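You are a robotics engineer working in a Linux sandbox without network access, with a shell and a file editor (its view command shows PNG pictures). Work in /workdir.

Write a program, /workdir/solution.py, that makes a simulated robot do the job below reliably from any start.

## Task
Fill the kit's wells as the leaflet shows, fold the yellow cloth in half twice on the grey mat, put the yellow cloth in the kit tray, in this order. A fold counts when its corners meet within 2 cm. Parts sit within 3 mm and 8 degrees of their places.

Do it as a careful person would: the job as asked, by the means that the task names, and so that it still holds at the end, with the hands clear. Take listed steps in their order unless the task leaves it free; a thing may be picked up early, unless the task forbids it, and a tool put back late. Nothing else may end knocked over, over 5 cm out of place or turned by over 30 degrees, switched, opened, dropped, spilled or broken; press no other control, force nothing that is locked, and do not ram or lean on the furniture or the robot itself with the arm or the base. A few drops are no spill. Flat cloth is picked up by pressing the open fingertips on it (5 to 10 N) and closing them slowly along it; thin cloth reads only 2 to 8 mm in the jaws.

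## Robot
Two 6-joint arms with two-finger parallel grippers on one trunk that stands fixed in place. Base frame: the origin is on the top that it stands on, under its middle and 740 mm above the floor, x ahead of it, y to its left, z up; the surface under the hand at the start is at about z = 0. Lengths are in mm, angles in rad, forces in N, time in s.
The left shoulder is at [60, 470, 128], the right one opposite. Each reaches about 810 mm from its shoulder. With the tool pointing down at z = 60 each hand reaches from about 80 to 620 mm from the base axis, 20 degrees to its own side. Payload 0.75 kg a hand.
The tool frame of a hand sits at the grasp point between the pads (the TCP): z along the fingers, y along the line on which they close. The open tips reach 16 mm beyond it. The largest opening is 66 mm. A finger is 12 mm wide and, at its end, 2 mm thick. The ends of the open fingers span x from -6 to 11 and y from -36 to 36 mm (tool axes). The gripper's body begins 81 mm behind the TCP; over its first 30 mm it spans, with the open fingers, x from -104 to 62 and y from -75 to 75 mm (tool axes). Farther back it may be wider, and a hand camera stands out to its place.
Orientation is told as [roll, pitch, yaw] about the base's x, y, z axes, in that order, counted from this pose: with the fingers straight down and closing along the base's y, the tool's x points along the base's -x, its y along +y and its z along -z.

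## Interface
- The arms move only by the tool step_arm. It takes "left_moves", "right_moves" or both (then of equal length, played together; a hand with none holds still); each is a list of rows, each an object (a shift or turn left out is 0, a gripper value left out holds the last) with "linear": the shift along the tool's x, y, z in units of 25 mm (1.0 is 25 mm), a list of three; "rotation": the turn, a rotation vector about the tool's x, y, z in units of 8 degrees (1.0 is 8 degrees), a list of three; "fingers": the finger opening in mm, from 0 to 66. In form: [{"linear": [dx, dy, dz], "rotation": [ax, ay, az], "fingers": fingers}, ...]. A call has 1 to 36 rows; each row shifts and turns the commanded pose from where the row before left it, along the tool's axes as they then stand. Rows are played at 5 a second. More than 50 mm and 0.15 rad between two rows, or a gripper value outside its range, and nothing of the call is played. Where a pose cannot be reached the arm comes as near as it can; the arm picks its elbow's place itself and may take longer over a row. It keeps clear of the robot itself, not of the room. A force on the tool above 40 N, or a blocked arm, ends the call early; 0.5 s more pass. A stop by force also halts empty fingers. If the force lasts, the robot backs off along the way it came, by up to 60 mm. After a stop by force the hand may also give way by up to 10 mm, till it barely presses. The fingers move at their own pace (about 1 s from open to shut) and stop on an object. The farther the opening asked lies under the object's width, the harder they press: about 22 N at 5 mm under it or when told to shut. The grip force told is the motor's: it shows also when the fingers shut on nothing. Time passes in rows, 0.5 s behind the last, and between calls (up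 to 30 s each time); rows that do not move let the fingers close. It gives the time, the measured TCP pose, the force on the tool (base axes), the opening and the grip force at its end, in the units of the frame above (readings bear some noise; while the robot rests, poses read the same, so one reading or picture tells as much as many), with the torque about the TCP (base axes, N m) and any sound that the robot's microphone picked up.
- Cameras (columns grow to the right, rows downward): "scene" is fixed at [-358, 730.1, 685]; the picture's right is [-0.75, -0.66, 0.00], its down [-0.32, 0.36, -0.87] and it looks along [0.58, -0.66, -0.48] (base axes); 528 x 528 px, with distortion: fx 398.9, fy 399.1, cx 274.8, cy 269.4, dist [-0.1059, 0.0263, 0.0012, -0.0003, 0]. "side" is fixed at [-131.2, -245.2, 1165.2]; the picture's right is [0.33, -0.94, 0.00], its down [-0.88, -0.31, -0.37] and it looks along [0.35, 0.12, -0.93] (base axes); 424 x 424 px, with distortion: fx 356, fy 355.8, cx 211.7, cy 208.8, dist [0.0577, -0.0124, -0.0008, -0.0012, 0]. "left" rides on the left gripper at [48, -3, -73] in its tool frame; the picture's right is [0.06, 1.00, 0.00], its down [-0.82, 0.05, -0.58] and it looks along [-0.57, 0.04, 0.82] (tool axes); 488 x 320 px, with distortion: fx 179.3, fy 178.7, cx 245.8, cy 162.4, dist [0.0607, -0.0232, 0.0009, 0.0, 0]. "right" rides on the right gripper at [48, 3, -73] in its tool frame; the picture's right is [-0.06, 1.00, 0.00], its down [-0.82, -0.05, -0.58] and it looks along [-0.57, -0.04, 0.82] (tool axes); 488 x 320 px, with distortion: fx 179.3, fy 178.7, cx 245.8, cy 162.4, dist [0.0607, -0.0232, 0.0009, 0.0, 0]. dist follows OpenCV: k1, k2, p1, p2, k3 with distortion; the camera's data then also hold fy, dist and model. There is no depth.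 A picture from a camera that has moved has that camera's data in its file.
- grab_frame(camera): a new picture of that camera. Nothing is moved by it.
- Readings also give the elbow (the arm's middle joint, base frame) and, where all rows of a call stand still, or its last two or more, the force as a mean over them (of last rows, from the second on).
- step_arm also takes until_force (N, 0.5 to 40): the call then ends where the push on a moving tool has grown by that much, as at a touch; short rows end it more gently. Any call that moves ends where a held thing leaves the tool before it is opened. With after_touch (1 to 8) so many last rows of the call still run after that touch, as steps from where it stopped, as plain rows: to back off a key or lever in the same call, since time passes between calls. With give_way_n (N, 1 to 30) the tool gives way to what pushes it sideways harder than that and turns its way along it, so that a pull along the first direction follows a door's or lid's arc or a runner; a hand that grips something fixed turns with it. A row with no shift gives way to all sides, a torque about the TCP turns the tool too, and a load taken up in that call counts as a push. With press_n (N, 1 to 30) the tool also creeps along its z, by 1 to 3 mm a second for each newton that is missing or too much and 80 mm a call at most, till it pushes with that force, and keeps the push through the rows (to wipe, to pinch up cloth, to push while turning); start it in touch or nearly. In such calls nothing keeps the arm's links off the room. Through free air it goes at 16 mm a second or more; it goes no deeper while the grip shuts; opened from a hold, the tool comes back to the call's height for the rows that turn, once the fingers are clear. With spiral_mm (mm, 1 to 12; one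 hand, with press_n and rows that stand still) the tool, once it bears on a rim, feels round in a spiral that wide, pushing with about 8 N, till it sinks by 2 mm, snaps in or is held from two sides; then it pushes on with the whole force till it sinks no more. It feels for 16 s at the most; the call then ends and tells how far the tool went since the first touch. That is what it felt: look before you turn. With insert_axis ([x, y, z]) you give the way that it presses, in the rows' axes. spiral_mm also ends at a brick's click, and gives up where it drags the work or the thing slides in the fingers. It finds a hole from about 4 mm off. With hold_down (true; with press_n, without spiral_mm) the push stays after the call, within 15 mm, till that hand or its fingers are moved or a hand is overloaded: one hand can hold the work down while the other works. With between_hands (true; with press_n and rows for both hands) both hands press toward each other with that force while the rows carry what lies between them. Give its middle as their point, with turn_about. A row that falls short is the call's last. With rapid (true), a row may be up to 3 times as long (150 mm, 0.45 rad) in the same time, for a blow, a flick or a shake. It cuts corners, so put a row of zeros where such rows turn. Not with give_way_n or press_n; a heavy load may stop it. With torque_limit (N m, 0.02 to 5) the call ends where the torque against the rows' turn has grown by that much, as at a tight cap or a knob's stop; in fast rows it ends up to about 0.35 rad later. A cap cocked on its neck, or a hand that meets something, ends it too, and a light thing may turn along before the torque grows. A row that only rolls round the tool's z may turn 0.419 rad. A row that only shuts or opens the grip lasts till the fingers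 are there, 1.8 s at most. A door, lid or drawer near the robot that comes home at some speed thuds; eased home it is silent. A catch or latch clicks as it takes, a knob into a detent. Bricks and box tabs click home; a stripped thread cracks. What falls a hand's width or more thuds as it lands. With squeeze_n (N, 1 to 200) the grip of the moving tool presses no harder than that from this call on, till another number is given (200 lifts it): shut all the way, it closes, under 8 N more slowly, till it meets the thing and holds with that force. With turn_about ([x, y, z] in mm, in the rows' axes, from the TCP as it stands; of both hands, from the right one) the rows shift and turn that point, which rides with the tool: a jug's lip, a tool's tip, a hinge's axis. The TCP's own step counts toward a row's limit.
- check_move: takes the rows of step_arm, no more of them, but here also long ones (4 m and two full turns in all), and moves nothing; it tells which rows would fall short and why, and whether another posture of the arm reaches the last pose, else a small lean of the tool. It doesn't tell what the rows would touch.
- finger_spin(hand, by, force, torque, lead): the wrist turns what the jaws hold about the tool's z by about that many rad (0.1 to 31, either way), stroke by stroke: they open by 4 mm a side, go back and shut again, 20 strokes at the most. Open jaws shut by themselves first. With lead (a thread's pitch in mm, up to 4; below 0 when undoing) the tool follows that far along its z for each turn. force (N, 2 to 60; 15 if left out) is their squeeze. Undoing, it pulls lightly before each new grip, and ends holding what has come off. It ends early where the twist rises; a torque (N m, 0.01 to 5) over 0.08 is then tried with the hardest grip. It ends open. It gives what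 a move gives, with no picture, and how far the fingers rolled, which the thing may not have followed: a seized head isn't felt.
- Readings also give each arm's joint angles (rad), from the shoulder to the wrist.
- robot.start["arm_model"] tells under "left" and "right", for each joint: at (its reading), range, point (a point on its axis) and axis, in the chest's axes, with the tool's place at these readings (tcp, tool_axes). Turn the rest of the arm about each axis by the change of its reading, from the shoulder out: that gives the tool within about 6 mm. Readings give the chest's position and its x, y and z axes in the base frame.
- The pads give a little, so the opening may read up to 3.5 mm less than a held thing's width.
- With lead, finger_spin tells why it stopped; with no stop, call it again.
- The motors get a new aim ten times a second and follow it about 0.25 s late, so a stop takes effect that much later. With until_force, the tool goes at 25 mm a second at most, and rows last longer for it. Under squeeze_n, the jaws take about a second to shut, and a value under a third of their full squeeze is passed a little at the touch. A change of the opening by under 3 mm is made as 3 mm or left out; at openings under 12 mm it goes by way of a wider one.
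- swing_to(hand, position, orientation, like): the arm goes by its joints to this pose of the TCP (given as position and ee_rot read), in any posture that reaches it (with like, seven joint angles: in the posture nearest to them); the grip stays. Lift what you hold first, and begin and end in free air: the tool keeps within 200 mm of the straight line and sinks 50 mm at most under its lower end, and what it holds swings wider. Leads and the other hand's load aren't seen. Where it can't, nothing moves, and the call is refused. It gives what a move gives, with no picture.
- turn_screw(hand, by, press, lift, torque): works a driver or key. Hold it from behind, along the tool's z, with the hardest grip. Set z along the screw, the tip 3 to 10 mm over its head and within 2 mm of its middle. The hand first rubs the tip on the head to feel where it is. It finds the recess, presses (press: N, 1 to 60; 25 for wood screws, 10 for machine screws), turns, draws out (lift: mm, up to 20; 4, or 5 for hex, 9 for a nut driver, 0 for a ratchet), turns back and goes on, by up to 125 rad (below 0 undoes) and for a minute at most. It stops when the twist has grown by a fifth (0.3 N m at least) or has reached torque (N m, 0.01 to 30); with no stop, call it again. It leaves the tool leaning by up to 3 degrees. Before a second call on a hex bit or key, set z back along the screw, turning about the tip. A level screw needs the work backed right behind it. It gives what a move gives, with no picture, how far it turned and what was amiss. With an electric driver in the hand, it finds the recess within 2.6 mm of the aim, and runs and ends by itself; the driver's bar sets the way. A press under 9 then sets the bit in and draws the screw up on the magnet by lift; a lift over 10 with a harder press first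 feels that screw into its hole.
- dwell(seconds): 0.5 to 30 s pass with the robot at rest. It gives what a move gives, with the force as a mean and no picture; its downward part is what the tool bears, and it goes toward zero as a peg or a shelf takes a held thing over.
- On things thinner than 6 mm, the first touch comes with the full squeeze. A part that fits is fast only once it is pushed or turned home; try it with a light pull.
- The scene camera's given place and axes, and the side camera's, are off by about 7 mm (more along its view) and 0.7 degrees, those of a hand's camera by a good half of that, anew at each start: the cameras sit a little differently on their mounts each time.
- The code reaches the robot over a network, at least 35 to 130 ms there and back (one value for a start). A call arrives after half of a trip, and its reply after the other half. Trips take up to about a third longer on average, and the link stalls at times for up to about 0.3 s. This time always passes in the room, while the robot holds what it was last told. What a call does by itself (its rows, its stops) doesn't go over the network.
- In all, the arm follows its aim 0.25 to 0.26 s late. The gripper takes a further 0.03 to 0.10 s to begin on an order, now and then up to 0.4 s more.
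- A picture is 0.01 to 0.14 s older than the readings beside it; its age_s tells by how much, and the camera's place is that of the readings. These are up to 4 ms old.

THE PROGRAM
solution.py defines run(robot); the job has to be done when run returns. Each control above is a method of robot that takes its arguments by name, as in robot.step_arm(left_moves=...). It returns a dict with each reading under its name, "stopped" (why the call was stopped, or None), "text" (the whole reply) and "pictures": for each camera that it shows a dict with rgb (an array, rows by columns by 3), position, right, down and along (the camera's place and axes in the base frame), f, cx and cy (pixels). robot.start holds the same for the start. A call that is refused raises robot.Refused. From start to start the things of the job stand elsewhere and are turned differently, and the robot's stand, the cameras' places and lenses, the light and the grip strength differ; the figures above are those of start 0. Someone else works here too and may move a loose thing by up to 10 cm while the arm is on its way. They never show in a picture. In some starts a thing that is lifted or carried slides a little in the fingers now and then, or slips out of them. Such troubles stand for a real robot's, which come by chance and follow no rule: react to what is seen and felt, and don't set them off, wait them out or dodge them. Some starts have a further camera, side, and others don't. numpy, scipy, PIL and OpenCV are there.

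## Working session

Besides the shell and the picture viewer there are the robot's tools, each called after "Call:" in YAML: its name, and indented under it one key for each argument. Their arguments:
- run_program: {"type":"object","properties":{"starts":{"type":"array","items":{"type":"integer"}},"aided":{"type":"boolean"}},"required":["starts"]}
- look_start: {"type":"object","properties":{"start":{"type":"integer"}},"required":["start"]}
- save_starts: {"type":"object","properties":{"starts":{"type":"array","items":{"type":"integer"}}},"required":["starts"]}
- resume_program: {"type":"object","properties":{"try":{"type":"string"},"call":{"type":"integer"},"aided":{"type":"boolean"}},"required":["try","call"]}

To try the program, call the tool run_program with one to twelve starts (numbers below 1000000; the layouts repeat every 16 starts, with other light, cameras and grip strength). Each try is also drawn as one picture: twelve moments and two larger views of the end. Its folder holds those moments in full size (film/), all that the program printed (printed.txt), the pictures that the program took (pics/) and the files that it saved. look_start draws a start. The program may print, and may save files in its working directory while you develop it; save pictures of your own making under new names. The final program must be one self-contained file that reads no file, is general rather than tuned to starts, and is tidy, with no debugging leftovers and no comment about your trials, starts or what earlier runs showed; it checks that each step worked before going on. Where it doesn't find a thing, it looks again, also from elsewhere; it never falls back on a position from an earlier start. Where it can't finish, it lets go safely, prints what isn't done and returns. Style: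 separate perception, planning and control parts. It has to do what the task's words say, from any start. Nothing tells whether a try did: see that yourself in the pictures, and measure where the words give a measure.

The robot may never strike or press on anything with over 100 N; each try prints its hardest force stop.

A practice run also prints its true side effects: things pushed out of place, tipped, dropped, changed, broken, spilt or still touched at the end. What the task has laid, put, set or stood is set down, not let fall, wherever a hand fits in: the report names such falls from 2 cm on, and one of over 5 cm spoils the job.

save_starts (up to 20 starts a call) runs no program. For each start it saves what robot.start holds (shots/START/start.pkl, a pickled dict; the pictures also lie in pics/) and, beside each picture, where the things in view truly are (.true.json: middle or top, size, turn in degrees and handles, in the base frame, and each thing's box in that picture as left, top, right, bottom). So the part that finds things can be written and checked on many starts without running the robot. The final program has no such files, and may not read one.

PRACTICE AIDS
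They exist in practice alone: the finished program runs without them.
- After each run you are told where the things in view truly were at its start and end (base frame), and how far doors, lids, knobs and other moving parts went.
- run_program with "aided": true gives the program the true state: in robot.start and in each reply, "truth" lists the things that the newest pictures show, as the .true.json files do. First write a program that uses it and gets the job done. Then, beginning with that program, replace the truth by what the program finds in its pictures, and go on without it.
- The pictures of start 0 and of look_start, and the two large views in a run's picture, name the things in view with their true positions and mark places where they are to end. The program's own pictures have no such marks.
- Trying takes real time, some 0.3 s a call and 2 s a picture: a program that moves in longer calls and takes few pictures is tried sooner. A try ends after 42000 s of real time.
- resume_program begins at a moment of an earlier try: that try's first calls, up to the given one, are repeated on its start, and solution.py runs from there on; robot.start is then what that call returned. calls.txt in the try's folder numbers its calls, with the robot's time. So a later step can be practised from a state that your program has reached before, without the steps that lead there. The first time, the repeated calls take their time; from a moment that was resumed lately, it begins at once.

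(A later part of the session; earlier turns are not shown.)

```bash
cd /workdir && cat src/84_cloth.py
```

```text
# ======================================================================================
# The job: the cloth
# ======================================================================================

PARKS = {"left": tool_pose([300, 400, 230], -60 * DEG), "right": tool_pose([260, -330, 230], 45 * DEG)}


class Grips:
    """The hands as they pinch, carry and release the cloth."""

    def __init__(self, driver, scene):
        self.driver, self.scene, self.hands = driver, scene, driver.hands

    def park(self, name):
        if norm(self.hands[name].goal.p - PARKS[name].p) > 30:
            self.driver.swing(self.scene, name, PARKS[name], FULL_GAP)

    def approach(self, sweeps, outline):
        """Brings the hands above their pinches; tells if the cloth still lies there."""
        if "right" not in sweeps:
            self.park("right")
        elif norm((self.hands["left"].goal.p - sweeps["right"].poses[0].p)[:2]) < 300:
            self.park("left")
        for name in sorted(sweeps, reverse=True):
            self.driver.swing(self.scene, name, sweeps[name].poses[0].shifted(HOVER * Z), sweeps[name].gap)
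        return not any([outline.has_moved(self.driver.look(name)) for name in sweeps])

    def set_down(self, sweeps, tolerance, force):
        """Presses the fingertips on the cloth with a force; with none, they just stand at their height."""
        above = {name: sweep.poses[0].shifted(12 * Z) for name, sweep in sweeps.items()}
        self.driver.move({name: pose.shifted(20 * Z) for name, pose in above.items()}, speed=120)
        for name in sweeps:
            self.hands[name].accept()
        if self.driver.move(above, speed=50):
            raise Hindered("a hand met something")
        self.driver.settle(above, tolerance=tolerance, tries=4, upright=0 if force else 1)
        self.driver.move({name: sweep.poses[0] for name, sweep in sweeps.items()}, speed=25)
        LOG("touch", *[f"{name[0]} {(sweep.poses[0].inverse()(self.hands[name].pose(TIP)) - TIP) * [1, -sweep.side, -1]}" for name, sweep in sweeps.items()])
        if force:
            self.driver.press(sweeps, force)

    def pinch(self, sweeps, tolerance=1.0, force=6):
        """Presses the open fingertips on the cloth and shuts them along it."""
        self.set_down(sweeps, tolerance, force)
        self.driver.shut_slowly(sweeps)

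    def clasp(self, sweeps, force=0):
        """Shuts the outer finger on a fold that lies before the inner one."""
        self.set_down(sweeps, 1.2, force)
        self.driver.slide_fingers({name: sweep.side for name, sweep in sweeps.items()}, 0)

    def slide(self, sweeps):
        """Draws the cloth along under the fingertips."""
        self.set_down(sweeps, 3.0, 6)
        self.driver.move({name: sweep.poses[1] for name, sweep in sweeps.items()}, speed=60)
        LOG("slid", [(self.hands[name].pose(TIP), self.hands[name].force) for name in sweeps])
        self.driver.relax()
        self.lift(sweeps)

    def carry(self, sweeps, first, last=None, speed=110):
        """Takes the hands through some of their stops together, to the end even if the cloth slips from one."""
        routes = {name: sweep.poses[first:last] for name, sweep in sweeps.items()}
        for _ in range(4):
            if not self.driver.move(routes, speed):
                return
            passed = min(np.argmin([norm(pose.p - self.hands[name].pose.p) for pose in route]) for name, route in routes.items())
            routes = {name: route[passed:] for name, route in routes.items()}

    def land(self, sweeps):
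        """Corrects the height at which the hands have come to rest."""
        self.driver.settle({name: sweep.poses[-1] for name, sweep in sweeps.items()}, tolerance=1.5, tries=2, upright=1)
        LOG("landed", {name: (self.hands[name].pose(TIP) - sweep.poses[-1](TIP), self.hands[name].gap) for name, sweep in sweeps.items()})

    def lift(self, names):
        self.driver.move({name: self.hands[name].goal.shifted(70 * Z) for name in names}, speed=80)

    def let_go(self, sweeps, drawn):
        """Opens the hands a little and draws them on, so that the pinched ridge falls over as a fold; if not drawn it stays raised."""
        self.driver.grip({name: self.hands[name].gap + RELEASE_GAP for name in sweeps})
        if drawn:
            self.driver.move({name: self.hands[name].goal.shifted(3 * Z - DRAW_OFF * sweep.side * unit(sweep.poses[-1].R[:, 1] * [1, 1, 0]))
                              for name, sweep in sweeps.items()}, speed=60)
        self.lift(sweeps)


class Cloth:
    """Spreads and folds the cloth, and lays it in the tray."""

    def __init__(self, driver, scene, views):
        self.driver, self.scene, self.arms = driver, scene, driver.arms
        self.grips = Grips(driver, scene)
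        self.square, self.left_at = place_for_square(scene), []
        self.outline = Outline(views, scene, scene.mat.p, 500, 4)

    def look(self, spot, spread, name="left"):
        """Finds the cloth's outline round a spot."""
        self.grips.park(OTHER[name])
        views = []
        for _ in range(3):
            for pose in cloth_lookouts(self.arms[name], spot, spread):
                self.driver.swing(self.scene, name, pose, FULL_GAP)
                views.append(self.driver.look(name))
            self.outline = Outline(views, self.scene, spot, 400, 2)
            if self.outline.sure.mean() > 0.97:
                break
            spot = self.outline.points[~self.outline.sure].mean(0)
        LOOKED(self, len(views))

    def take(self, sweeps, grasp, *manner):
        """Grasps the cloth; tells if all hands hold it, and else leaves them clear of it."""
        if not (sweeps and self.grips.approach(sweeps, self.outline)):
            return False
        grasp(sweeps, *manner)
        self.driver.relax()
        hands = [self.driver.hands[name] for name in sweeps]
        LOG("pinched", *[f"{hand.name[0]} {round(hand.force[2])}N gap {hand.gap}" for hand in hands])
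        if min(hand.gap for hand in hands) > 0.7:
            return True
        LOG("MISSED")
        self.driver.slide_fingers(dict.fromkeys(sweeps, 0), max(sweep.gap for sweep in sweeps.values()) + 4)
        self.grips.lift(sweeps)
        return False

    def open_further(self, kind, sweeps):
        """Makes one of the opening moves; tells if it could."""
        if not kind.startswith("spread"):
            if not self.grips.approach(sweeps, self.outline):
                return False
            self.grips.slide(sweeps)
        elif self.take(sweeps, self.grips.pinch, 2.0, 5):
            self.grips.carry(sweeps, 1, speed=130)
            self.grips.land(sweeps)
            self.grips.let_go(sweeps, drawn=True)
        else:
            return False
        self.left_at = [sweep.poses[-1](TIP) for sweep in sweeps.values()]
        return True

    def flatten(self):
        """Draws the cloth out by its corners, and spreads it by two if need be; gives the first fold's sweeps once it lies flat."""
        failures, made = 0, []
        for _ in range(P_.rounds):
            sweeps = self.outline.is_flat() and plan_first_fold(self.arms, self.scene, self.outline)
            if sweeps:
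                return sweeps
            moves = opening_moves(self.arms, self.scene, self.outline, self.square, self.left_at, made)
            kind, sweeps = next(itertools.islice(moves, failures // 2, None), (None, None))
            try:
                done = sweeps and self.open_further(kind, sweeps)
            except Hindered as reason:
                LOG("HINDERED", reason)
                self.driver.relax()
                self.grips.lift(sweeps)
                done = False
            failures, made = (0, made + [kind]) if done else (failures + 1, made)
            self.look(self.expected(kind, sweeps) if done else self.outline.centre, 150)
        return None

    def expected(self, kind, sweeps):
        """Where the cloth's middle should lie after an opening move."""
        start, end = (np.mean([sweep.poses[index](TIP) for sweep in sweeps.values()], 0) for index in (0, -1))
        if kind.startswith("spread"):
            return end + (130 if kind.endswith("near") else -130) * X
        return self.square.p - 20 * X if kind == "pull" else self.outline.centre + end - start

    def lay(self, sweeps, tag, drawn, grasp, *manner):
        if not self.take(sweeps, grasp, *manner):
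            return False
        SNAP(tag + " pinch", placed(0, 0, 0), ())
        self.grips.carry(sweeps, 1, -4, speed=100)
        SNAP(tag + " hang", placed(0, 0, 0), ())
        self.grips.carry(sweeps, -4, speed=100)
        self.grips.land(sweeps)
        SNAP(tag + " land", placed(0, 0, 0), ())
        self.grips.let_go(sweeps, drawn)
        return True

    def look_behind(self, sweeps):
        """Finds the outline of the folded cloth where the sweeps have laid it."""
        end, way = (np.mean([sweep.poses[index](TIP) for sweep in sweeps.values()], 0) for index in (-1, -3))
        self.look((end + way) / 2, 90 if len(sweeps) == 2 else 50, "right" if end[1] < -100 else "left")
```

```bash
cd /workdir && cat src/60_control.py src/80_job.py src/82_kit.py
```

```text
# ======================================================================================
# Control: moving the hands
# ======================================================================================

ROW_SHIFT, ROW_TURN, MOST_ROWS = 25.0, 8 * DEG, 36
OTHER = {"left": "right", "right": "left"}


class Hand:
    """One arm as it is driven: where it is, and what it has been told.

    The joints stop short of their aim by their friction and hang below it by the arm's weight, so
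    the pose that is commanded leads the wanted one by both.
    """

    PLAY = np.array([4.5, 8, 8, 0.5, 1, 5]) * 1e-3
    GIVE = np.array([0, 2.2, 3.2, 13, 13, 0]) * 1e-6

    def __init__(self, name, start):
        self.name = name
        self.arm = Arm(start["arm_model"][name], np.array(start["chest position"]))
        self.take(start)
        self.arm.mount = self.read.inverse() * View(start["pictures"][name]).read_pose
        self.command = self.read
        self.lead, self.bias = np.zeros(6), np.zeros(6)
        self.aim, self.push = self.joints, 0.0

    def take(self, reply):
        roll, pitch, yaw = reply[self.name + "_ee_rot"]
        self.read = tool_pose(reply[self.name + "_position"], yaw, pitch, roll)
        self.joints = self.arm.read_joints(self.read)
        self.gap = reply[self.name + "_finger_gap"]
        self.force = np.array(reply[self.name + "_wrist_force"])

    @property
    def pose(self):
        """Where the tool truly is."""
        return self.arm.true_pose(self.joints)

    @property
    def goal(self):
        """Where the tool was last meant to be."""
        return self.arm.true_pose(self.aim)

    @property
    def surfaces(self):
        return self.arm.surfaces(self.joints, hand_points(self.gap))

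    def sag(self, q):
        return np.array([0, 0.002 + 0.018 * self.arm.levers(q)[0], 0.010, 0, 0, 0])

    def give(self, q):
        """How far the joints give way to the force with which the fingertips are to push on the table."""
        if not self.push:
            return 0
        heights = np.array([self.arm.read_pose(q + step)(TIP)[2] for step in 1e-3 * np.eye(6)]) - self.arm.read_pose(q)(TIP)[2]
        return self.GIVE * self.push * heights * 1e3

    def row_to(self, q):
        """The row that brings the joints from their last aim to q, or as far toward it as a row can."""
        self.lead = np.clip(self.lead + 5 * (q - self.aim), -self.PLAY, self.PLAY)
        self.aim = q
        step = self.command.inverse() * self.arm.read_pose(self.arm.within_reach(q + self.lead + self.bias - self.sag(q) - self.give(q)))
        shift, turn = step.p, rotation_vector(step.R)
        share = 1 / max(norm(shift) / 49.5, norm(turn) / 0.148, 1)
        self.command = self.command * Pose(share * shift, rotation(share * turn))
        return {"linear": (share * shift / ROW_SHIFT).tolist(), "rotation": (share * turn / ROW_TURN).tolist()}

    def restart(self, command):
        """Goes on from where the joints are, the robot's commanded pose being this one."""
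        self.command, self.aim = command, self.joints
        self.lead, self.bias = np.zeros(6), np.zeros(6)

    def go_on(self):
        """Goes on after the robot has made the pose in which it rests its commanded one."""
        self.command, self.aim, self.bias = self.read, self.joints, self.sag(self.joints)

    def accept(self):
        """Takes the place where the joints have come to rest as their aim, without moving them."""
        self.bias = self.arm.read_joints(self.command) - self.joints - self.lead + self.sag(self.joints)
        self.aim = self.joints


class Driver:
    """Plays paths of true tool poses on the robot and takes pictures."""

    def __init__(self, robot):
        self.robot = robot
        self.hands = {name: Hand(name, robot.start) for name in ("left", "right")}
        self.arms = {name: hand.arm for name, hand in self.hands.items()}
        self.fixed_cameras = [name for name in robot.start["pictures"] if name not in self.hands]

    def take(self, reply):
        for hand in self.hands.values():
            hand.take(reply)
        return reply

    def look(self, camera):
        view = View(self.robot.grab_frame(camera=camera)["pictures"][camera])
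        if camera in self.hands:
            hand = self.hands[camera]
            view.hand, view.gap = camera, hand.gap
            view.joints = hand.arm.read_joints(view.read_pose * hand.arm.mount.inverse())
            view.pose = hand.arm.true_pose(view.joints) * hand.arm.true_mount()
            view.hide_fingers(hand.arm.true_mount())
            view.hide_small(self.hands[OTHER[camera]].surfaces[0], 16)
        return view

    def synchronise(self, name):
        """Makes the commanded pose known again, by a swing to where the hand is."""
        hand = self.hands[name]
        hand.restart(hand.arm.read_pose(hand.arm.within_reach(hand.joints - hand.sag(hand.joints))))
        angles = Rotation.from_matrix(hand.command.R @ POINTING_DOWN).as_euler("xyz")
        try:
            self.take(self.robot.swing_to(hand=name, position=hand.command.p.tolist(), orientation=angles.tolist()))
        except self.robot.Refused:
            LOG("refused sync")

    def play(self, paths, gaps=None, **options):
        """Plays lists of joint angles, one for each row, and gives why that was stopped, if it was.

        gaps gives a hand's opening, or a list of openings for the rows.
        """
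        count = max(len(path) for path in paths.values())
        for first in range(0, count, MOST_ROWS):
            moves, commanded = {}, {}
            for name, path in paths.items():
                hand, rows = self.hands[name], []
                commanded[name] = [hand.command]
                for index in range(first, min(first + MOST_ROWS, count)):
                    rows.append(hand.row_to(path[min(index, len(path) - 1)]))
                    commanded[name].append(hand.command)
                    if gaps and name in gaps:
                        openings = np.atleast_1d(gaps[name])
                        rows[-1]["fingers"] = float(np.clip(openings[min(index, len(openings) - 1)], 0, FULL_GAP))
                moves[name + "_moves"] = rows
            reply = self.take(self.robot.step_arm(**moves, **options))
            stopped = reply["stopped"]
            if stopped:
                for name in paths:
                    hand = self.hands[name]
                    if "on the row's line" in stopped:
                        hand.restart(nearest_on_path(commanded[name], hand.read.p))
                    else:
                        hand.go_on()
                return stopped
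            short = [name for name in paths if any(key.startswith(name + " hand out of reach") for key in reply)]
            for name in short:
                LOG("SHORT", [v for k, v in reply.items() if "out of reach" in k])
                self.synchronise(name)
            if short:
                return "out of reach"
        return None

    def move(self, routes, speed=200.0, gaps=None, rest=0, **options):
        """Moves hands together along straight lines through poses, and waits rest rows."""
        routes = {name: [self.hands[name].goal] + (route if isinstance(route, list) else [route]) for name, route in routes.items()}
        paths = joint_paths(self.arms, routes, speed)
        return self.play({name: path + path[-1:] * rest for name, path in paths.items()}, gaps, **options)

    def swing(self, scene, name, pose, gap):
        """Takes a hand that stands free to a pose, keeping clear of all things and of the other arm."""
        hand = self.hands[name]
        rows = free_swing(hand.arm, scene, hand.aim, hand.arm.joints(pose), hand_points(max(gap, hand.gap)), self.hands[OTHER[name]].surfaces)
        return self.play({name: rows}, {name: gap})

    def settle(self, goals, point=TIP, tolerance=0.6, tries=3, upright=0.3):
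        """Corrects hands that stand free near their goals till a point of the tool is within tolerance; its height counts by upright."""
        for _ in range(tries):
            off = {}
            for name, goal in goals.items():
                self.hands[name].accept()
                miss = self.hands[name].pose(point) - goal(point)
                if norm(miss * [1, 1, upright]) > tolerance:
                    off[name] = goal if upright else goal.shifted(np.clip(miss[2], -3, 3) * Z)
            if not off:
                return
            self.move(off, speed=20)

    def grip(self, gaps, **options):
        """Opens or shuts fingers where the hands stand."""
        self.take(self.robot.step_arm(**{name + "_moves": [{"fingers": float(gap)}] for name, gap in gaps.items()}, **options))

    def shut_slowly(self, names):
        """Shuts hands in small steps where they stand."""
        first = max(self.hands[name].gap for name in names)
        rows = [{"fingers": float(gap)} for gap in np.r_[np.linspace(first, 13, 2 + int(first / 7))[1:], 0]]
        if self.take(self.robot.step_arm(**{name + "_moves": rows for name in names}))["stopped"]:
            for name in names:
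                self.hands[name].go_on()
            self.slide_fingers(dict.fromkeys(names, 0), 0)

    def slide_fingers(self, sides, gap, **options):
        """Opens or shuts hands slowly, moving each so that its finger on one side (1 or -1, along y) stays put, or rises to keep the other up."""
        hands = {name: self.hands[name] for name in sides}
        starts = {name: (hand.goal, hand.gap) for name, hand in hands.items()}

        def pose_at(name, opening):
            start, first = starts[name]
            shift = sides[name] * (first - opening) / 2 * start.R[:, 1]
            return start.shifted(shift + max(-2 * shift[2], 0) * (opening > first) * Z)

        for _ in range(4):
            ends = {name: np.maximum([hand.gap, gap], 13) for name, hand in hands.items()}
            count = 2 + int(max(np.ptp(pair) for pair in ends.values()) / 5.5)
            openings = {name: np.r_[np.linspace(*ends[name], count)[int(hand.gap > 13):], gap, gap] for name, hand in hands.items()}
            paths = {name: [hand.arm.joints(pose_at(name, opening)) for opening in openings[name]] for name, hand in hands.items()}
            if not self.play(paths, openings, **options):
                return

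    def press(self, names, force):
        """Pushes fingertips that have just been set on the table down with a force."""
        for name in names:
            hand = self.hands[name]
            hand.aim, hand.push = hand.arm.joints(hand.goal.shifted(np.clip(hand.pose(TIP)[2] - 1, 0, 3) * Z)), force
        self.play({name: [self.hands[name].aim] * 2 for name in names})

    def relax(self):
        for hand in self.hands.values():
            hand.push = 0.0


class Worker:
    """Moves one hand about among the things on the table."""

    def __init__(self, driver, scene, name):
        self.driver, self.scene, self.name = driver, scene, name
        self.hand = driver.hands[name]
        self.load = np.zeros((0, 3))

    def move(self, route, gap=None, **options):
        return self.driver.move({self.name: route}, gaps=None if gap is None else {self.name: gap}, **options)

    def travel(self, goal, gap=None, without=()):
        """Brings the hand over all things to the goal, or as near above it as there is room."""
        body = np.r_[hand_points(gap or self.hand.gap), hand_points(self.hand.gap), self.load]
        route = route_over(self.hand.arm, self.scene, self.hand.goal, goal, body, 14, without)
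        if route[0].p[2] > self.hand.goal.p[2] + 3:
            self.move(route[0], speed=120)
        return self.move(route[1:], gap)

    def look_round(self, spots, gap=None, without=()):
        """Views of these spots of the table, each from two sides and from above all parts."""
        views = []
        for spot in spots:
            for pose in lookouts(self.hand.arm, spot):
                self.travel(pose, gap, without)
                views.append(self.driver.look(self.name))
        return views


# ======================================================================================
# The job
# ======================================================================================

# Poses from which the hands look the table over, high above all on it: x, y, z, yaw and pitch in degrees.
SURVEY = [{"left": (270, 300, 300, -30, 10), "right": (230, -270, 300, 0, 15)},
          {"left": (340, 330, 240, 10, 20), "right": (330, -400, 250, -10, 20)},
          {"left": (290, 260, 190, -50, -10), "right": (330, -330, 200, 55, 10)},
          {"left": (240, 230, 260, -90, 5), "right": (230, -290, 165, 90, 5)},
          {"left": (250, 240, 170, -150, 10), "right": (250, -170, 165, 115, 15)},
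          {"left": (290, 200, 190, -115, -15), "right": (270, -100, 230, 60, 10)},
          {"left": (280, 70, 170, -95, -10), "right": (230, -230, 165, 30, 15)},
          {"left": (170, 70, 200, -60, -5), "right": (190, -300, 190, -15, -15)}]


def survey(driver):
    """Looks the table over with both hands and calibrates them; gives the scene and the views."""
    for name in driver.hands:
        driver.synchronise(name)
    driver.move({name: Pose(at_height(hand.pose.p - 30 * X, max(hand.pose.p[2], 280)), hand.pose.R) for name, hand in driver.hands.items()},
                gaps=dict.fromkeys(driver.hands, FULL_GAP))
    views, mounts = [], {name: [] for name in driver.hands}
    for stop in SURVEY:
        driver.move({name: tool_pose(spot[:3], spot[3] * DEG, spot[4] * DEG) for name, spot in stop.items()}, rest=1)
        for name in stop:
            views.append(driver.look(name))
            mounts[name].append(driver.hands[name].read.inverse() * views[-1].read_pose)
    for name, arm in driver.arms.items():
        arm.mount = Pose(np.mean([m.p for m in mounts[name]], 0), Rotation.from_matrix([m.R for m in mounts[name]]).mean().as_matrix())
    for view in views:
        arm = driver.arms[view.hand]
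        view.joints = arm.read_joints(view.read_pose * arm.mount.inverse())
    return calibrate(driver.arms, views), views


# ======================================================================================
# The job: filling the wells
# ======================================================================================

class Kit(Worker):
    """Puts the parts into their wells with the right hand."""

    def __init__(self, driver, scene):
        super().__init__(driver, scene, "right")

    def fill(self, part):
        for _ in range(6):
            grasp, seat = plan_transfer(self.hand.arm, self.scene, part)
            hold = self.pick(part, grasp)
            if hold and self.insert(part, hold, self.scene.tray.inverse() * seat):
                return
            self.find_again(part)
        raise Unfinished(f"the {part.name} is not in its well")

    def find_again(self, part):
        """Looks for a part near where it was, then all over the table."""
        self.load = np.zeros((0, 3))
        last = self.scene.parts.pop(part).p
        self.move(Pose(at_height(self.hand.goal.p, max(self.hand.goal.p[2], 140)), self.hand.goal.R), speed=120)
        views = []
        for spots in ([last], SEARCH_SPOTS[:2], SEARCH_SPOTS[2:]):
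            views += self.look_round(spots, FULL_GAP)
            pose = search_part(views, part, self.scene)
            LOG("again", part.name, pose and pose.p)
            if pose:
                self.scene.parts[part] = pose
                return
        raise Unfinished(f"the {part.name} can't be found")

    def aim_at(self, part, grasp):
        """Looks at the part, and gives the grasp moved to where it stands; None if it is gone."""
        pose = fit_resting_part([self.driver.look("right")], part, self.scene.parts[part])
        if pose is None:
            return None
        shift, self.scene.parts[part] = pose.p - self.scene.parts[part].p, pose
        LOG("aim", part.name, shift)
        return grasp.shifted(shift)

    def pick(self, part, grasp):
        """Grasps a standing part; gives its pose in the tool frame, or None."""
        self.travel(grasp.shifted((part.height - part.grip_height + 20) * Z), open_gap(part))
        grasp = self.aim_at(part, grasp)
        if grasp is None:
            return None
        self.driver.settle({"right": grasp.shifted((self.hand.goal.p[2] - grasp.p[2]) * Z)}, tolerance=2.5)
        if self.move(grasp, speed=70):
            return None
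        grasp = self.aim_at(part, grasp)
        if grasp is None:
            return None
        self.driver.settle({"right": grasp}, tolerance=1.1)
        hold = self.hand.pose.inverse() * placed(*self.scene.parts[part].p[:2], grasp.facing)
        self.driver.grip({"right": 0})
        LOG("gripped", self.hand.gap, hold(part.grip_height * Z))
        if abs(self.hand.gap + 3 - 2 * part.radius_at(part.grip_height)) > 9:
            self.driver.grip({"right": open_gap(part)})
            return None
        return hold.shifted(-hold(part.grip_height * Z)[1] * Y)

    def insert(self, part, hold, seat):
        """Carries the held part to its seat, given in the tray's frame, and lets go there; tells if it is in."""
        driver, scene, hand = self.driver, self.scene, self.hand
        above = seat.shifted((FOAM_TOP + 13 - TRAY_FLOOR) * Z)
        lookout = above.shifted(-66 * X * (part.mark == "black"))
        self.load = hold(part.rings(np.linspace(0, part.height, 6)))
        route = lowest_route(hand.arm, scene, hand.goal.shifted(8 * Z), scene.tray * above * hold.inverse(),
                             np.r_[hand_points(hand.gap), self.load], 10, [part])
        self.move(route[0], speed=60) or self.move(route[1:] + [scene.tray * lookout * hold.inverse()], speed=130)
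        for attempt in range(8):
            scene.parts[part] = hand.pose * hold
            hold = hand.gap > 1.5 and self.line_up(part, hold, above)
            if not hold:
                return False
            self.lower(scene.tray * seat * hold.inverse())
            foot = (scene.tray * seat).inverse()((hand.pose * hold).p)
            LOG("down", foot, hand.force, hand.gap)
            if foot[2] < 6:
                break
            self.move([scene.tray * pose * hold.inverse() for pose in (above, lookout)], speed=40)
        else:
            raise Unfinished("jam")
        driver.grip({"right": release_gap(part)})
        self.load = np.zeros((0, 3))
        scene.parts[part] = scene.tray * seat
        self.move(hand.goal.shifted((part.height - part.grip_height + 22) * Z), speed=100)
        return True

    def line_up(self, part, hold, above):
        """Measures the held part and the tray, and sets the part's foot over its well; gives how it is held."""
        view = self.driver.look("right")
        seen = fit_held_part(view, part, self.hand.pose, hold)
        if seen is None:
            return None
        LOG("held", seen.p - hold.p, rotation_vector(seen.R @ hold.R.T) / DEG, self.hand.gap)
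        hold = seen
        for other, pose in {**self.scene.parts, part: self.hand.pose * hold}.items():
            view.hide(pose(other.rings(other.heights)))
        tray = fit_tray(view, self.scene.tray)
        if tray is None:
            raise Unfinished("no tray")
        LOG("tray", tray.p - self.scene.tray.p)
        self.scene.tray = tray
        goal = tray * above * hold.inverse()
        if norm(goal.p - self.hand.pose.p) > 4:
            self.move(goal, speed=70)
        self.driver.settle({"right": goal}, hold.p, 1.2, 2)
        LOG("lined", self.hand.pose(hold.p) - goal(hold.p))
        return hold

    def lower(self, seated):
        """Lowers the held part into its well, in steps that are each aimed anew till it is at the rim."""
        rim = FOAM_TOP - TRAY_FLOOR
        for height in (rim + 8, rim + 4):
            self.hand.accept()
            self.move(seated.shifted(height * Z), speed=20)
            LOG("step", self.hand.pose(TIP) - seated(TIP))
        self.hand.accept()
        self.move([seated.shifted((rim + 1) * Z), seated.shifted(-6 * Z)], speed=22, until_force=5)
```

```bash
cd /workdir && cat src/45_find_cloth.py && cat exps/034.py exps/035.py dev/cl.py dev/harness.py
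```

```text
# ======================================================================================
# Perception: the cloth
# ======================================================================================

@dataclass(eq=False)
class Corner:
    """A corner of the cloth's outline: its tip, the way into it, how much it looks like one of the cloth's own, and its place on the outline."""
    tip: np.ndarray
    inward: np.ndarray
    merit: float
    place: int


class Outline:
    """The outline of the cloth within a square round a spot, each place as the views from most nearly above show it."""

    def __init__(self, views, scene, spot, half, cell, height=1.5):
        self.origin, count = at_height(spot, height) - [half, half, 0], int(2 * half / cell)
        axis = (np.arange(count) + 0.5) * cell - 0.5
        points = self.origin + np.stack(np.meshgrid(axis, axis, [0]), -1)[:, :, 0]
        values, weights = [], []
        for view in views:
            pixels, sight = view.project(points).astype(np.float32), points - view.pose.p
            values.append(cv2.remap(view.yellowness, pixels, None, cv2.INTER_LINEAR))
            weights.append(view.lookup(view.hidden, pixels)[1] * (300 * sight[..., 2] / norm(sight) ** 2) ** 16)
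        best = np.max(weights, 0)
        value = np.average(values, 0, np.array(weights) + 1e-30)
        value[(best == 0) | (abs(scene.leaflet.inverse()(points)) < LEAFLET_HALF + 9 * Z).all(-1)] = 0
        size = (int(count * cell),) * 2
        self.unseen = cv2.copyMakeBorder(cv2.resize(np.uint8(best == 0), size)[1:-1, 1:-1], 1, 1, 1, 1, cv2.BORDER_CONSTANT, value=1)
        sheen = (value > 0.18) & (abs(scene.mat.inverse()(points)) < MAT_HALF + [-8, -8, 99]).all(-1)
        value = np.maximum(value, 0.6 * cv2.erode(np.uint8(sheen), np.ones((3, 3)), iterations=int(4 / cell)))
        mask = np.uint8(cv2.resize(value.astype(np.float32), size, interpolation=cv2.INTER_CUBIC) > 0.45)
        contours = cv2.findContours(mask, cv2.RETR_EXTERNAL, cv2.CHAIN_APPROX_NONE)[0]
        contour = max(contours, key=cv2.contourArea, default=np.zeros((1, 1, 2), np.int32))
        self.area = cv2.contourArea(contour)
        self.mask = cv2.drawContours(np.zeros_like(mask), [contour], 0, 1, -1)
        self.centre = self.origin * [1, 1, 0] + np.r_[np.argwhere(self.mask).mean(0)[::-1], 0]
        self.points = self.origin * [1, 1, 0] + self.evened(contour[::-1, 0])
        self.sure = self.at(cv2.dilate(self.unseen, np.ones((7, 7))), self.points) == 0

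    @staticmethod
    def evened(contour):
        """Points 1 mm apart on a closed line of cells."""
        line = gaussian_filter1d(contour.astype(float), 1, axis=0, mode="wrap")
        line = np.r_[line, line[:1]]
        run = np.r_[0, np.cumsum(norm(np.diff(line, axis=0)))]
        steps = np.arange(0, max(run[-1], 1))
        return np.c_[np.interp(steps, run, line[:, 0]), np.interp(steps, run, line[:, 1]), 0 * steps]

    def at(self, image, points):
        cells = np.clip(np.rint(points - self.origin).astype(int), 0, len(image) - 1)
        return image[cells[..., 1], cells[..., 0]]

    def along(self, place, steps):
        return self.points[(place + np.asarray(steps)) % len(self.points)]

    def corners(self):
        """The outline's outward corners, anticlockwise: the sharp ones, and those whose tip is tucked in."""
        places, found = np.arange(len(self.points)), []
        for step, corner_at in ((12, self.sharp_corner), (40, self.blunt_corner)):
            ahead, behind = (unit(self.along(places, sign * step) - self.points) for sign in (1, -1))
            opening = np.arctan2(np.cross(ahead, behind)[:, 2], (ahead * behind).sum(1)) % (2 * np.pi)
            sharpest = (opening == minimum_filter1d(opening, 7 + 2 * step, mode="wrap")) & (opening < 150 * DEG)
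            found += map(corner_at, np.flatnonzero(sharpest & minimum_filter1d(self.sure, 31, mode="wrap")))
        kept = []
        for corner in sorted(found, key=lambda corner: -corner.merit):
            if all(norm(self.points[corner.place] - self.points[other.place]) > 28 for other in kept):
                kept.append(corner)
        return sorted(kept, key=lambda corner: corner.place)

    def outer_corners(self):
        """The four corners that lie farthest out along the diagonals, anticlockwise from the near right one; the cloth's own go first."""
        ways = heading((np.arange(4) - 1.5) * np.pi / 2)
        corners = self.corners() + [self.sharp_corner(place) for place in (self.points @ ways.T).argmax(0)]
        return [max(corners, key=lambda corner: corner.tip @ way + 50 * corner.merit) for way in ways]

    def arms_at(self, place, first, last):
        """The outline's two stretches on either side of a place: their middles and ways, the angle between them and how crooked they are."""
        arms = np.array([self.along(place, sign * np.arange(first, last)) for sign in (1, -1)])
        half = (last - first) // 2
        middles, ways = arms.mean(1), unit(arms[:, half:].mean(1) - arms[:, :half].mean(1))
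        angle = np.arctan2(np.cross(*ways)[2], ways[0] @ ways[1]) % (2 * np.pi)
        return middles, ways, angle, abs(np.cross(arms - middles[:, None], ways[:, None])[..., 2]).mean()

    def sharp_corner(self, place):
        middles, ways, angle, crooked = self.arms_at(place, 4, 27)
        blunt = abs(np.cross(self.points[place] - middles, ways)[:, 2]).mean()
        merit = np.exp(-((angle - 88 * DEG) / (30 * DEG)) ** 2 - (crooked / 0.8) ** 2 - (blunt / 3.5) ** 2)
        return Corner(self.points[place], unit(ways.sum(0)), merit, place)

    def blunt_corner(self, place):
        middles, ways, angle, crooked = self.arms_at(place, 30, 90)
        if abs(angle - 88 * DEG) > 45 * DEG:
            return self.sharp_corner(place)
        tip = middles[0] + ways[0] * np.cross(middles[1] - middles[0], ways[1])[2] / np.sin(angle)
        merit = 0.6 * np.exp(-((angle - 85 * DEG) / (30 * DEG)) ** 2 - (crooked / 2) ** 2 - (norm(self.points - tip).min() / 25) ** 2)
        return Corner(tip, unit(ways.sum(0)), merit, place) if merit > 0.1 else self.sharp_corner(place)

    def edge(self, first, second):
        """The outline from one corner on to another."""
        return np.r_[[first.tip], self.along(first.place, np.arange(30, (second.place - first.place) % len(self.points) - 29)), [second.tip]]

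    def foothold(self, tip, inner, gap):
        """The place nearest to a corner at which both fingertips, open by gap along inner, stand on the cloth; None if there is none."""
        axes = np.array([inner, np.cross(Z, inner)])
        steps = grid(np.arange(10, 75, 1.5), np.arange(-54, 55, 1.5))
        feet = np.r_[[(-gap / 2 - 7, 0)], grid([-gap / 2, gap / 2], [-13, 13])] @ axes
        steps = steps[self.at(self.mask, tip + steps[:, None] @ axes + feet).all(1)]
        return tip + steps[(abs(steps) @ [2.5, 1]).argmin()] @ axes if len(steps) else None

    def side_line(self, start, end):
        """The straight line, in homogeneous form, that fits the outline between two of its corners."""
        x, y, _ = placed(*start[:2], bearing(end - start)).inverse()(self.points).T
        near = self.points[(abs(y) < 25) & (x > 15) & (x < norm(end - start) - 15)]
        along_x, along_y, x, y = cv2.fitLine(np.float32(np.r_[near, [start, end]][:, :2]), cv2.DIST_HUBER, 0, 0.01, 0.001).ravel().astype(float)
        return np.cross([x, y, 1], [along_x, along_y, 0])

    def quad(self, way):
        """The points in which the lines of the four sides meet, anticlockwise, the first side running most nearly in this way."""
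        turn = cv2.minAreaRect(self.points[:, :2].astype(np.float32))[2] * DEG
        tips = self.points[(self.points @ heading(turn + (np.arange(4) + 0.5) * np.pi / 2).T).argmax(0)]
        lines = np.array([self.side_line(*ends) for ends in zip(tips, np.roll(tips, -1, 0))])
        meets = np.cross(np.roll(lines, 1, 0), lines)
        tips = np.nan_to_num(meets / (meets[:, 2:] + 1e-9)) * [1, 1, 0]
        return np.roll(tips, -(unit(np.roll(tips, -1, 0) - tips) @ way).argmax(), 0)

    def shape(self, way, depth=np.inf):
        """The lengths of the quad's sides, how far its first and last corner are from square, and how far the outline strays from it within a depth of these."""
        tips = self.quad(way)
        sides = np.roll(tips, -1, 0) - tips
        beyond = np.cross(self.points[:, None] - tips, unit(sides))[..., 2]
        stray = abs(beyond.max(1))[-beyond[:, 3] < depth].max(initial=0)
        return norm(sides), np.arcsin(abs(unit(sides[[0, 2]]) @ unit(sides[3])).max()), stray

    def is_flat(self):
        sides, skew, stray = self.shape(X)
        return sides.min() > 286 and sides.max() < 312 and skew < 3.5 * DEG and stray < 10.5

    def has_moved(self, view):
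        """Whether a view shows bare table well inside the outline."""
        inside = np.argwhere(cv2.erode(self.mask, np.ones((21, 21)))[::4, ::4])[:, ::-1] * 4
        values, seen = view.lookup(view.yellowness, view.project(self.origin + np.c_[inside, np.zeros(len(inside))]))
        LOG("bare", seen.sum(), (values[seen] < 0.12).sum())
        return (values[seen] < 0.12).sum() > 25 + 0.03 * seen.sum()
import sys; sys.path.insert(0,'/workdir/dev')
from cl import *
def body(r,first=parts_first):
    d,scene,views=first(r)
    c=Cloth(d,scene,views); look=c.look; del views
    def capped(*a,**kw):
        look(*a,**kw)
        if r.time>CAP and r.stage=='open': raise TimeUp
    c.look=capped
    try:
        c.look(c.outline.centre,130)
        for trial in range(3):
            r.stage='open'; sw=c.flatten()
            if not sw: continue
            r.say('FLAT'); r.stage='fold1'
            if not c.lay(sw,'fold1',True,c.grips.pinch,1.0,6): c.look(c.outline.centre,150); continue
            c.look_behind(sw); measures(r,c,'RESULT1',laid_of(sw))
            r.stage='fold2'
            for _ in range(2):
                sw=plan_second_fold(c.arms,scene,c.outline)
                if c.lay(sw,'fold2',False,c.grips.pinch,1.0,P_.press2): break
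                c.look(c.outline.centre,90)
            else: return
            c.look_behind(sw); measures(r,c,'RESULT2',laid_of(sw))
            if apart(r)[-1]>60: return
            r.stage='stow'
            for deeper in (0,8):
                sw=plan_stow(c.arms,scene,c.outline,deeper)
                if c.lay(sw,'stow',True,c.grips.clasp,7 if deeper else 0): break
                c.look(c.outline.centre,90)
            else: return
            c.look_behind(sw); measures(r,c,'RESULT3',laid_of(sw)); return
    except TimeUp: r.say('time up')
CAP=520
run=harnessed(body)
import sys; sys.path.insert(0,'/workdir/dev')
from cl import *
VAR=dict(A=(12,20,8,0),B=(18,20,8,0),C=(12,0,14,0),D=(9,20,8,1),E=(6,20,8,0))
def spans(r,T):
    C=r.off(r.corners()); B=[i for i in range(4) if i not in T]
    return round(norm(C[T[0]]-C[T[1]])),round(norm(C[B[0]]-C[B[1]]))
def trial(r,c,sw,T,v,tag):
    """pinch, lift a little, look; True if the lower layer came along"""
    d,g=c.driver,c.grips; force,_,_,lead=VAR[v]
    for name in sorted(sw,reverse=True): d.swing(c.scene,name,sw[name].poses[0].shifted(60*Z),sw[name].gap)
    d.look('scene'); s0=spans(r,T)
    for part in ([{'right':sw['right']},{'left':sw['left']}] if lead else [sw]):
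        g.pinch(part,1.0,force); f=[(n[0],round(d.hands[n].force[2]),d.hands[n].gap) for n in part]; d.relax(); d.look('scene'); s1=spans(r,T)
        if lead and 'right' in part: r.say('lead',s1)
    d.move({n:s.poses[0].shifted(13*Z) for n,s in sw.items()},speed=40,rest=1)
    P.SNAP('peek '+tag,None,('left',)); s2=spans(r,T)
    r.say('TRIAL',tag,v,'spans',s0,s1,s2,f,'lifted',[(n[0],round(h.pose(TIP)[2],1),h.gap) for n,h in d.hands.items()])
    return (s2[1]-s2[0])-(s0[1]-s0[0])<16
def undo(r,c,sw,T):
    d=c.driver
    d.move({n:s.poses[0] for n,s in sw.items()},speed=30); d.press(sw,6)
    d.slide_fingers(dict.fromkeys(sw,0),52); d.relax(); c.grips.lift(sw); d.look('scene'); r.say('undone',spans(r,T),ints(apart(r)))
def bench(r,c,T):
    scene=c.scene; tips=c.outline.quad(gate_of(scene).R[:,0]); line0,half=line_across(*(tips[[0,3]]+tips[[1,2]])/2)
    def frame():
        C=r.off(r.corners()); C=C[np.argsort(line0.inverse()(C)[:,0])]; a,b=C[:2].mean(0),C[2:].mean(0); return placed(*(a+b)[:2]/2,bearing(b-a)),norm(b-a)
    f0,_=frame()
    for k,row in enumerate((3,-4,6,-7)):
        v='ABCE'[(START+k)%4] if k else 'AD'[START%2]; _,lean,inset,_=VAR[v]; f,span=frame(); line=f*f0.inverse()*line0*Pose(row*span/20*X)
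        stops={n:[Stop(line([0,y,z]),-line.R[:,0],slant=0) for z in (0,12)] for n,y in (('right',half-14),('left',inset-half-1))}
        if lean:
            for s in stops['left']: s.outward=-np.sin(lean*DEG)*line.R[:,1]
        sw=plan_sweeps(c.arms,scene,stops if not k else {'left':stops['left']},44,20)
        if k: c.grips.park('right')
        if not sw: r.say('no plan',row,v); continue
        trial(r,c,sw,T,v,f'row{row}'); undo(r,c,sw,T)
        if apart(r)[1]>22: r.say('spoilt'); break
def body(r,first=parts_first):
    d,scene,views=first(r)
    c=Cloth(d,scene,views); look=c.look; del views
    def capped(*a,**kw):
        look(*a,**kw)
        if r.time>CAP and r.stage=='open': raise TimeUp
    c.look=capped
    try:
        c.look(c.outline.centre,130)
        for _ in range(3):
            r.stage='open'; sw=c.flatten()
            if not sw: continue
            r.say('FLAT'); r.stage='fold1'; T=list(np.argsort(r.corners()[:,0])[:2])
            if not c.lay(sw,'fold1',True,c.grips.pinch,1.0,8): c.look(c.outline.centre,150); continue
            c.look_behind(sw); measures(r,c,'RESULT1',laid_of(sw))
            r.stage='fold2'; spot=c.outline.centre
            if apart(r)[1]>22: return
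            if START%3:
                bench(r,c,T); c.look(spot,90); measures(r,c,'RESULT1b',laid_of(sw))
            for v in ('AADB'[START%4],'A','B'):
                sw=plan_second_fold(c.arms,scene,c.outline)
                if not sw: return
                if trial(r,c,sw,T,v,'row0'): break
                undo(r,c,sw,T); c.look(spot,90)
            else: return
            g=c.grips; g.carry(sw,1,-4,speed=100); P.SNAP('fold2 hang',placed(0,0,0),()); g.carry(sw,-4,speed=100); g.land(sw); P.SNAP('fold2 land',placed(0,0,0),()); g.let_go(sw,False)
            c.look_behind(sw); measures(r,c,'RESULT2',laid_of(sw))
            if apart(r)[-1]>60 or START%3: return
            r.stage='stow'
            for deeper in (0,8):
                sw=plan_stow(c.arms,scene,c.outline,deeper)
                if c.lay(sw,'stow',True,c.grips.clasp,7 if deeper else 0): break
                c.look(c.outline.centre,90)
            else: return
            c.look_behind(sw); measures(r,c,'RESULT3',laid_of(sw)); return
    except TimeUp: r.say('time up')
CAP=420
run=harnessed(body)
"""cloth experiment helpers"""
import os,re,pickle
from harness import *
from prog import *
START=int(re.search(r'start(\d+)',os.getcwd()).group(1)) if 'start' in os.getcwd() else 0
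def ints(a): return np.round(a).astype(int).tolist()
def truth(r,d,tag=None):
    d.look('scene'); C=r.off(r.corners()); t=r.truth['yellow cloth']
    if tag: r.say(tag,ints(C),'sides',ints(norm(C-np.roll(C,1,0))),t['lies_open'],t['top_z'])
    return C
def hooks(r,d):
    r.keep.update(looks=[],snaps=[]); r.stage='heap'
    def which(c):
        dist=norm((r.off(r.corners())-c.tip)[:,:2]); return f'c{dist.argmin()}@{dist.min():.0f} m{c.merit:.2f}'
    def looked(c,n):
        idx=[i for i,x in enumerate(r.calls) if x['name']=='grab_frame'][-n]; C=r.off(r.corners()); t=r.truth['yellow cloth']; s,sk,st=c.outline.shape(X)
        r.keep['looks'].append((r.stage,idx,len(r.calls))); D=norm(C[:,None]-C)[np.triu_indices(4,1)]
        r.say('LOOK',r.stage,n,ints(C),ints(np.sort(D)),t['lies_open'],t['top_z'],'| seen',round(c.outline.area/900),ints(s),round(sk/DEG),round(st),'MB',__import__('resource').getrusage(0).ru_maxrss//1024)
    def snap(tag,frame=None,names=('left','right')):
        n0=len(r.calls); [d.look(n) for n in names or (('left','right') if tag in('fold2 hang','fold2 pinch') else ())+('scene',)]; r.keep['snaps'].append((tag,n0,len(r.calls)))
        if frame: r.say(tag,ints(frame.inverse()(r.off(r.corners()))),[ints(frame.inverse()(h.pose(TIP))) for h in d.hands.values()],[h.gap for h in d.hands.values()])
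    P.WHICH,P.LOOKED,P.SNAP=which,looked,snap
def parts_first(r):
    d=Driver(r); scene,views=survey(d)
    tc=r.truth['kit tray']['centre']; r.off=scene.tray*placed(tc[0],tc[1],0).inverse()
    r.keep.update(arms=d.arms,scene=scene,off=r.off); say=P.LOG; P.LOG=lambda *a: r.say(*a) if a[0] in('again','SHORT') else None
    for part in PARTS: scene.parts[part]=search_part(views,part,scene) or Pose(r.off(at_height(r.truth[part.name]['centre'],0)))
    d.move({'left':PARKS['left']})
    k=Kit(d,scene)
    try:
        for part in PARTS: k.fill(part)
    except Unfinished as e: r.say('PARTS FAILED',e); d.grip({'right':66}); k.load=np.zeros((0,3)); k.move(k.hand.goal.shifted(120*Z))
    k.travel(PARKS['right'],66); P.LOG=say; hooks(r,d)
    return d,scene,views
def resumed(r,run):
    from an import load
    L=load(run); k=L['keep']
    class R: start=L['calls'][0]['reply']
    d=Driver(R()); d.robot=r
    for n,h in d.hands.items(): h.arm=d.arms[n]=k['arms'][n]
    d.take(r.dwell(seconds=.5))
    for n in d.hands: d.synchronise(n)
    r.off=k['off']; r.keep.update(arms=d.arms,scene=k['scene'],off=r.off); r.keep['first']=L['calls'][0]; hooks(r,d)
    return d,k['scene'],[d.look('left')]
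def apart(r):
    C=r.corners(); return np.sort(norm(C[:,None]-C)[np.triu_indices(4,1)])
class TimeUp(BaseException): pass
def stack(r,tag,frame=None):
    C=r.off(r.corners()); r.say(tag,ints(apart(r)),ints((C-C.mean(0)*[1,1,0])),'flat',round(max(norm((C[:,None]-C)[...,:2]).ravel())))
    return apart(r)[-1]
def measures(r,c,tag,laid):
    s,sk,st=c.outline.shape(laid.R[:,0]); q=c.outline.quad(laid.R[:,0]); C=laid.inverse()(r.off(r.corners()))
    r.say(tag,'pairs',ints(apart(r)),'C',ints(C),'sides',np.round(s,1).tolist(),round(sk/DEG,1),round(st,1),'quad',ints(laid.inverse()(q)[:,:2]))
def laid_of(sw):
    end,way=(np.mean([s.poses[i](TIP) for s in sw.values()],0) for i in (-1,-2)); return placed(*end[:2],bearing(end-way))
import sys,pickle,time,traceback,shutil
sys.path.insert(0,'/workdir/dev')
import numpy as np
import prog as P
np.set_printoptions(precision=1,suppress=True,linewidth=200)
class Proxy:
    """records every call; keeps the truth; say() writes to log.txt"""
    def __init__(s,robot):
        s._r=robot; s.start=robot.start; s.Refused=robot.Refused; s.calls=[]; s.truth={}; s.t0=time.time(); s.time=0; s.f=open('log.txt','w'); s.keep={}; s.n=0; s.dump=open('log.pkl','wb')
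        s._note('start',{},robot.start); shutil.copy('/workdir/dev/prog.py','prog_used.py')
    def _note(s,name,kw,r):
        for t in r.get('truth',[]) or []:
            if 'centre' in t and not(t['name']=='leaflet' and t['centre'][1]>500): s.truth[t['name']]=t
        s.time=r.get('time',s.time); s.last=r
        pickle.dump(dict(name=name,kw=kw,reply=dict(r),truth=dict(s.truth),time=s.time),s.dump); s.calls.append(dict(name=name))
    def __getattr__(s,name):
        if name.startswith('_'): raise AttributeError(name)
        def call(**kw):
            r=getattr(s._r,name)(**kw); s.n+=1; s._note(name,kw,r)
            if r.get('stopped') and 'until_force' not in kw: s.say('STOP',r['stopped'][:150])
            return r
        return call
    def say(s,*a): print(f'[{s.n} {s.time:.0f}s]',*a,file=s.f,flush=True)
    def corners(s): return np.array(s.truth['yellow cloth']['own_corners'])
    def save(s): pickle.dump(dict(keep=s.keep),s.dump); s.dump.flush(); s.say('real',round(time.time()-s.t0))
def harnessed(body):
    def run(robot):
        r=Proxy(robot); P.LOG=r.say; P.ROBOT=r
        try: body(r)
        except BaseException: r.say(traceback.format_exc()); print(traceback.format_exc().splitlines()[-1][:80])
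        finally: r.save()
    return run
```

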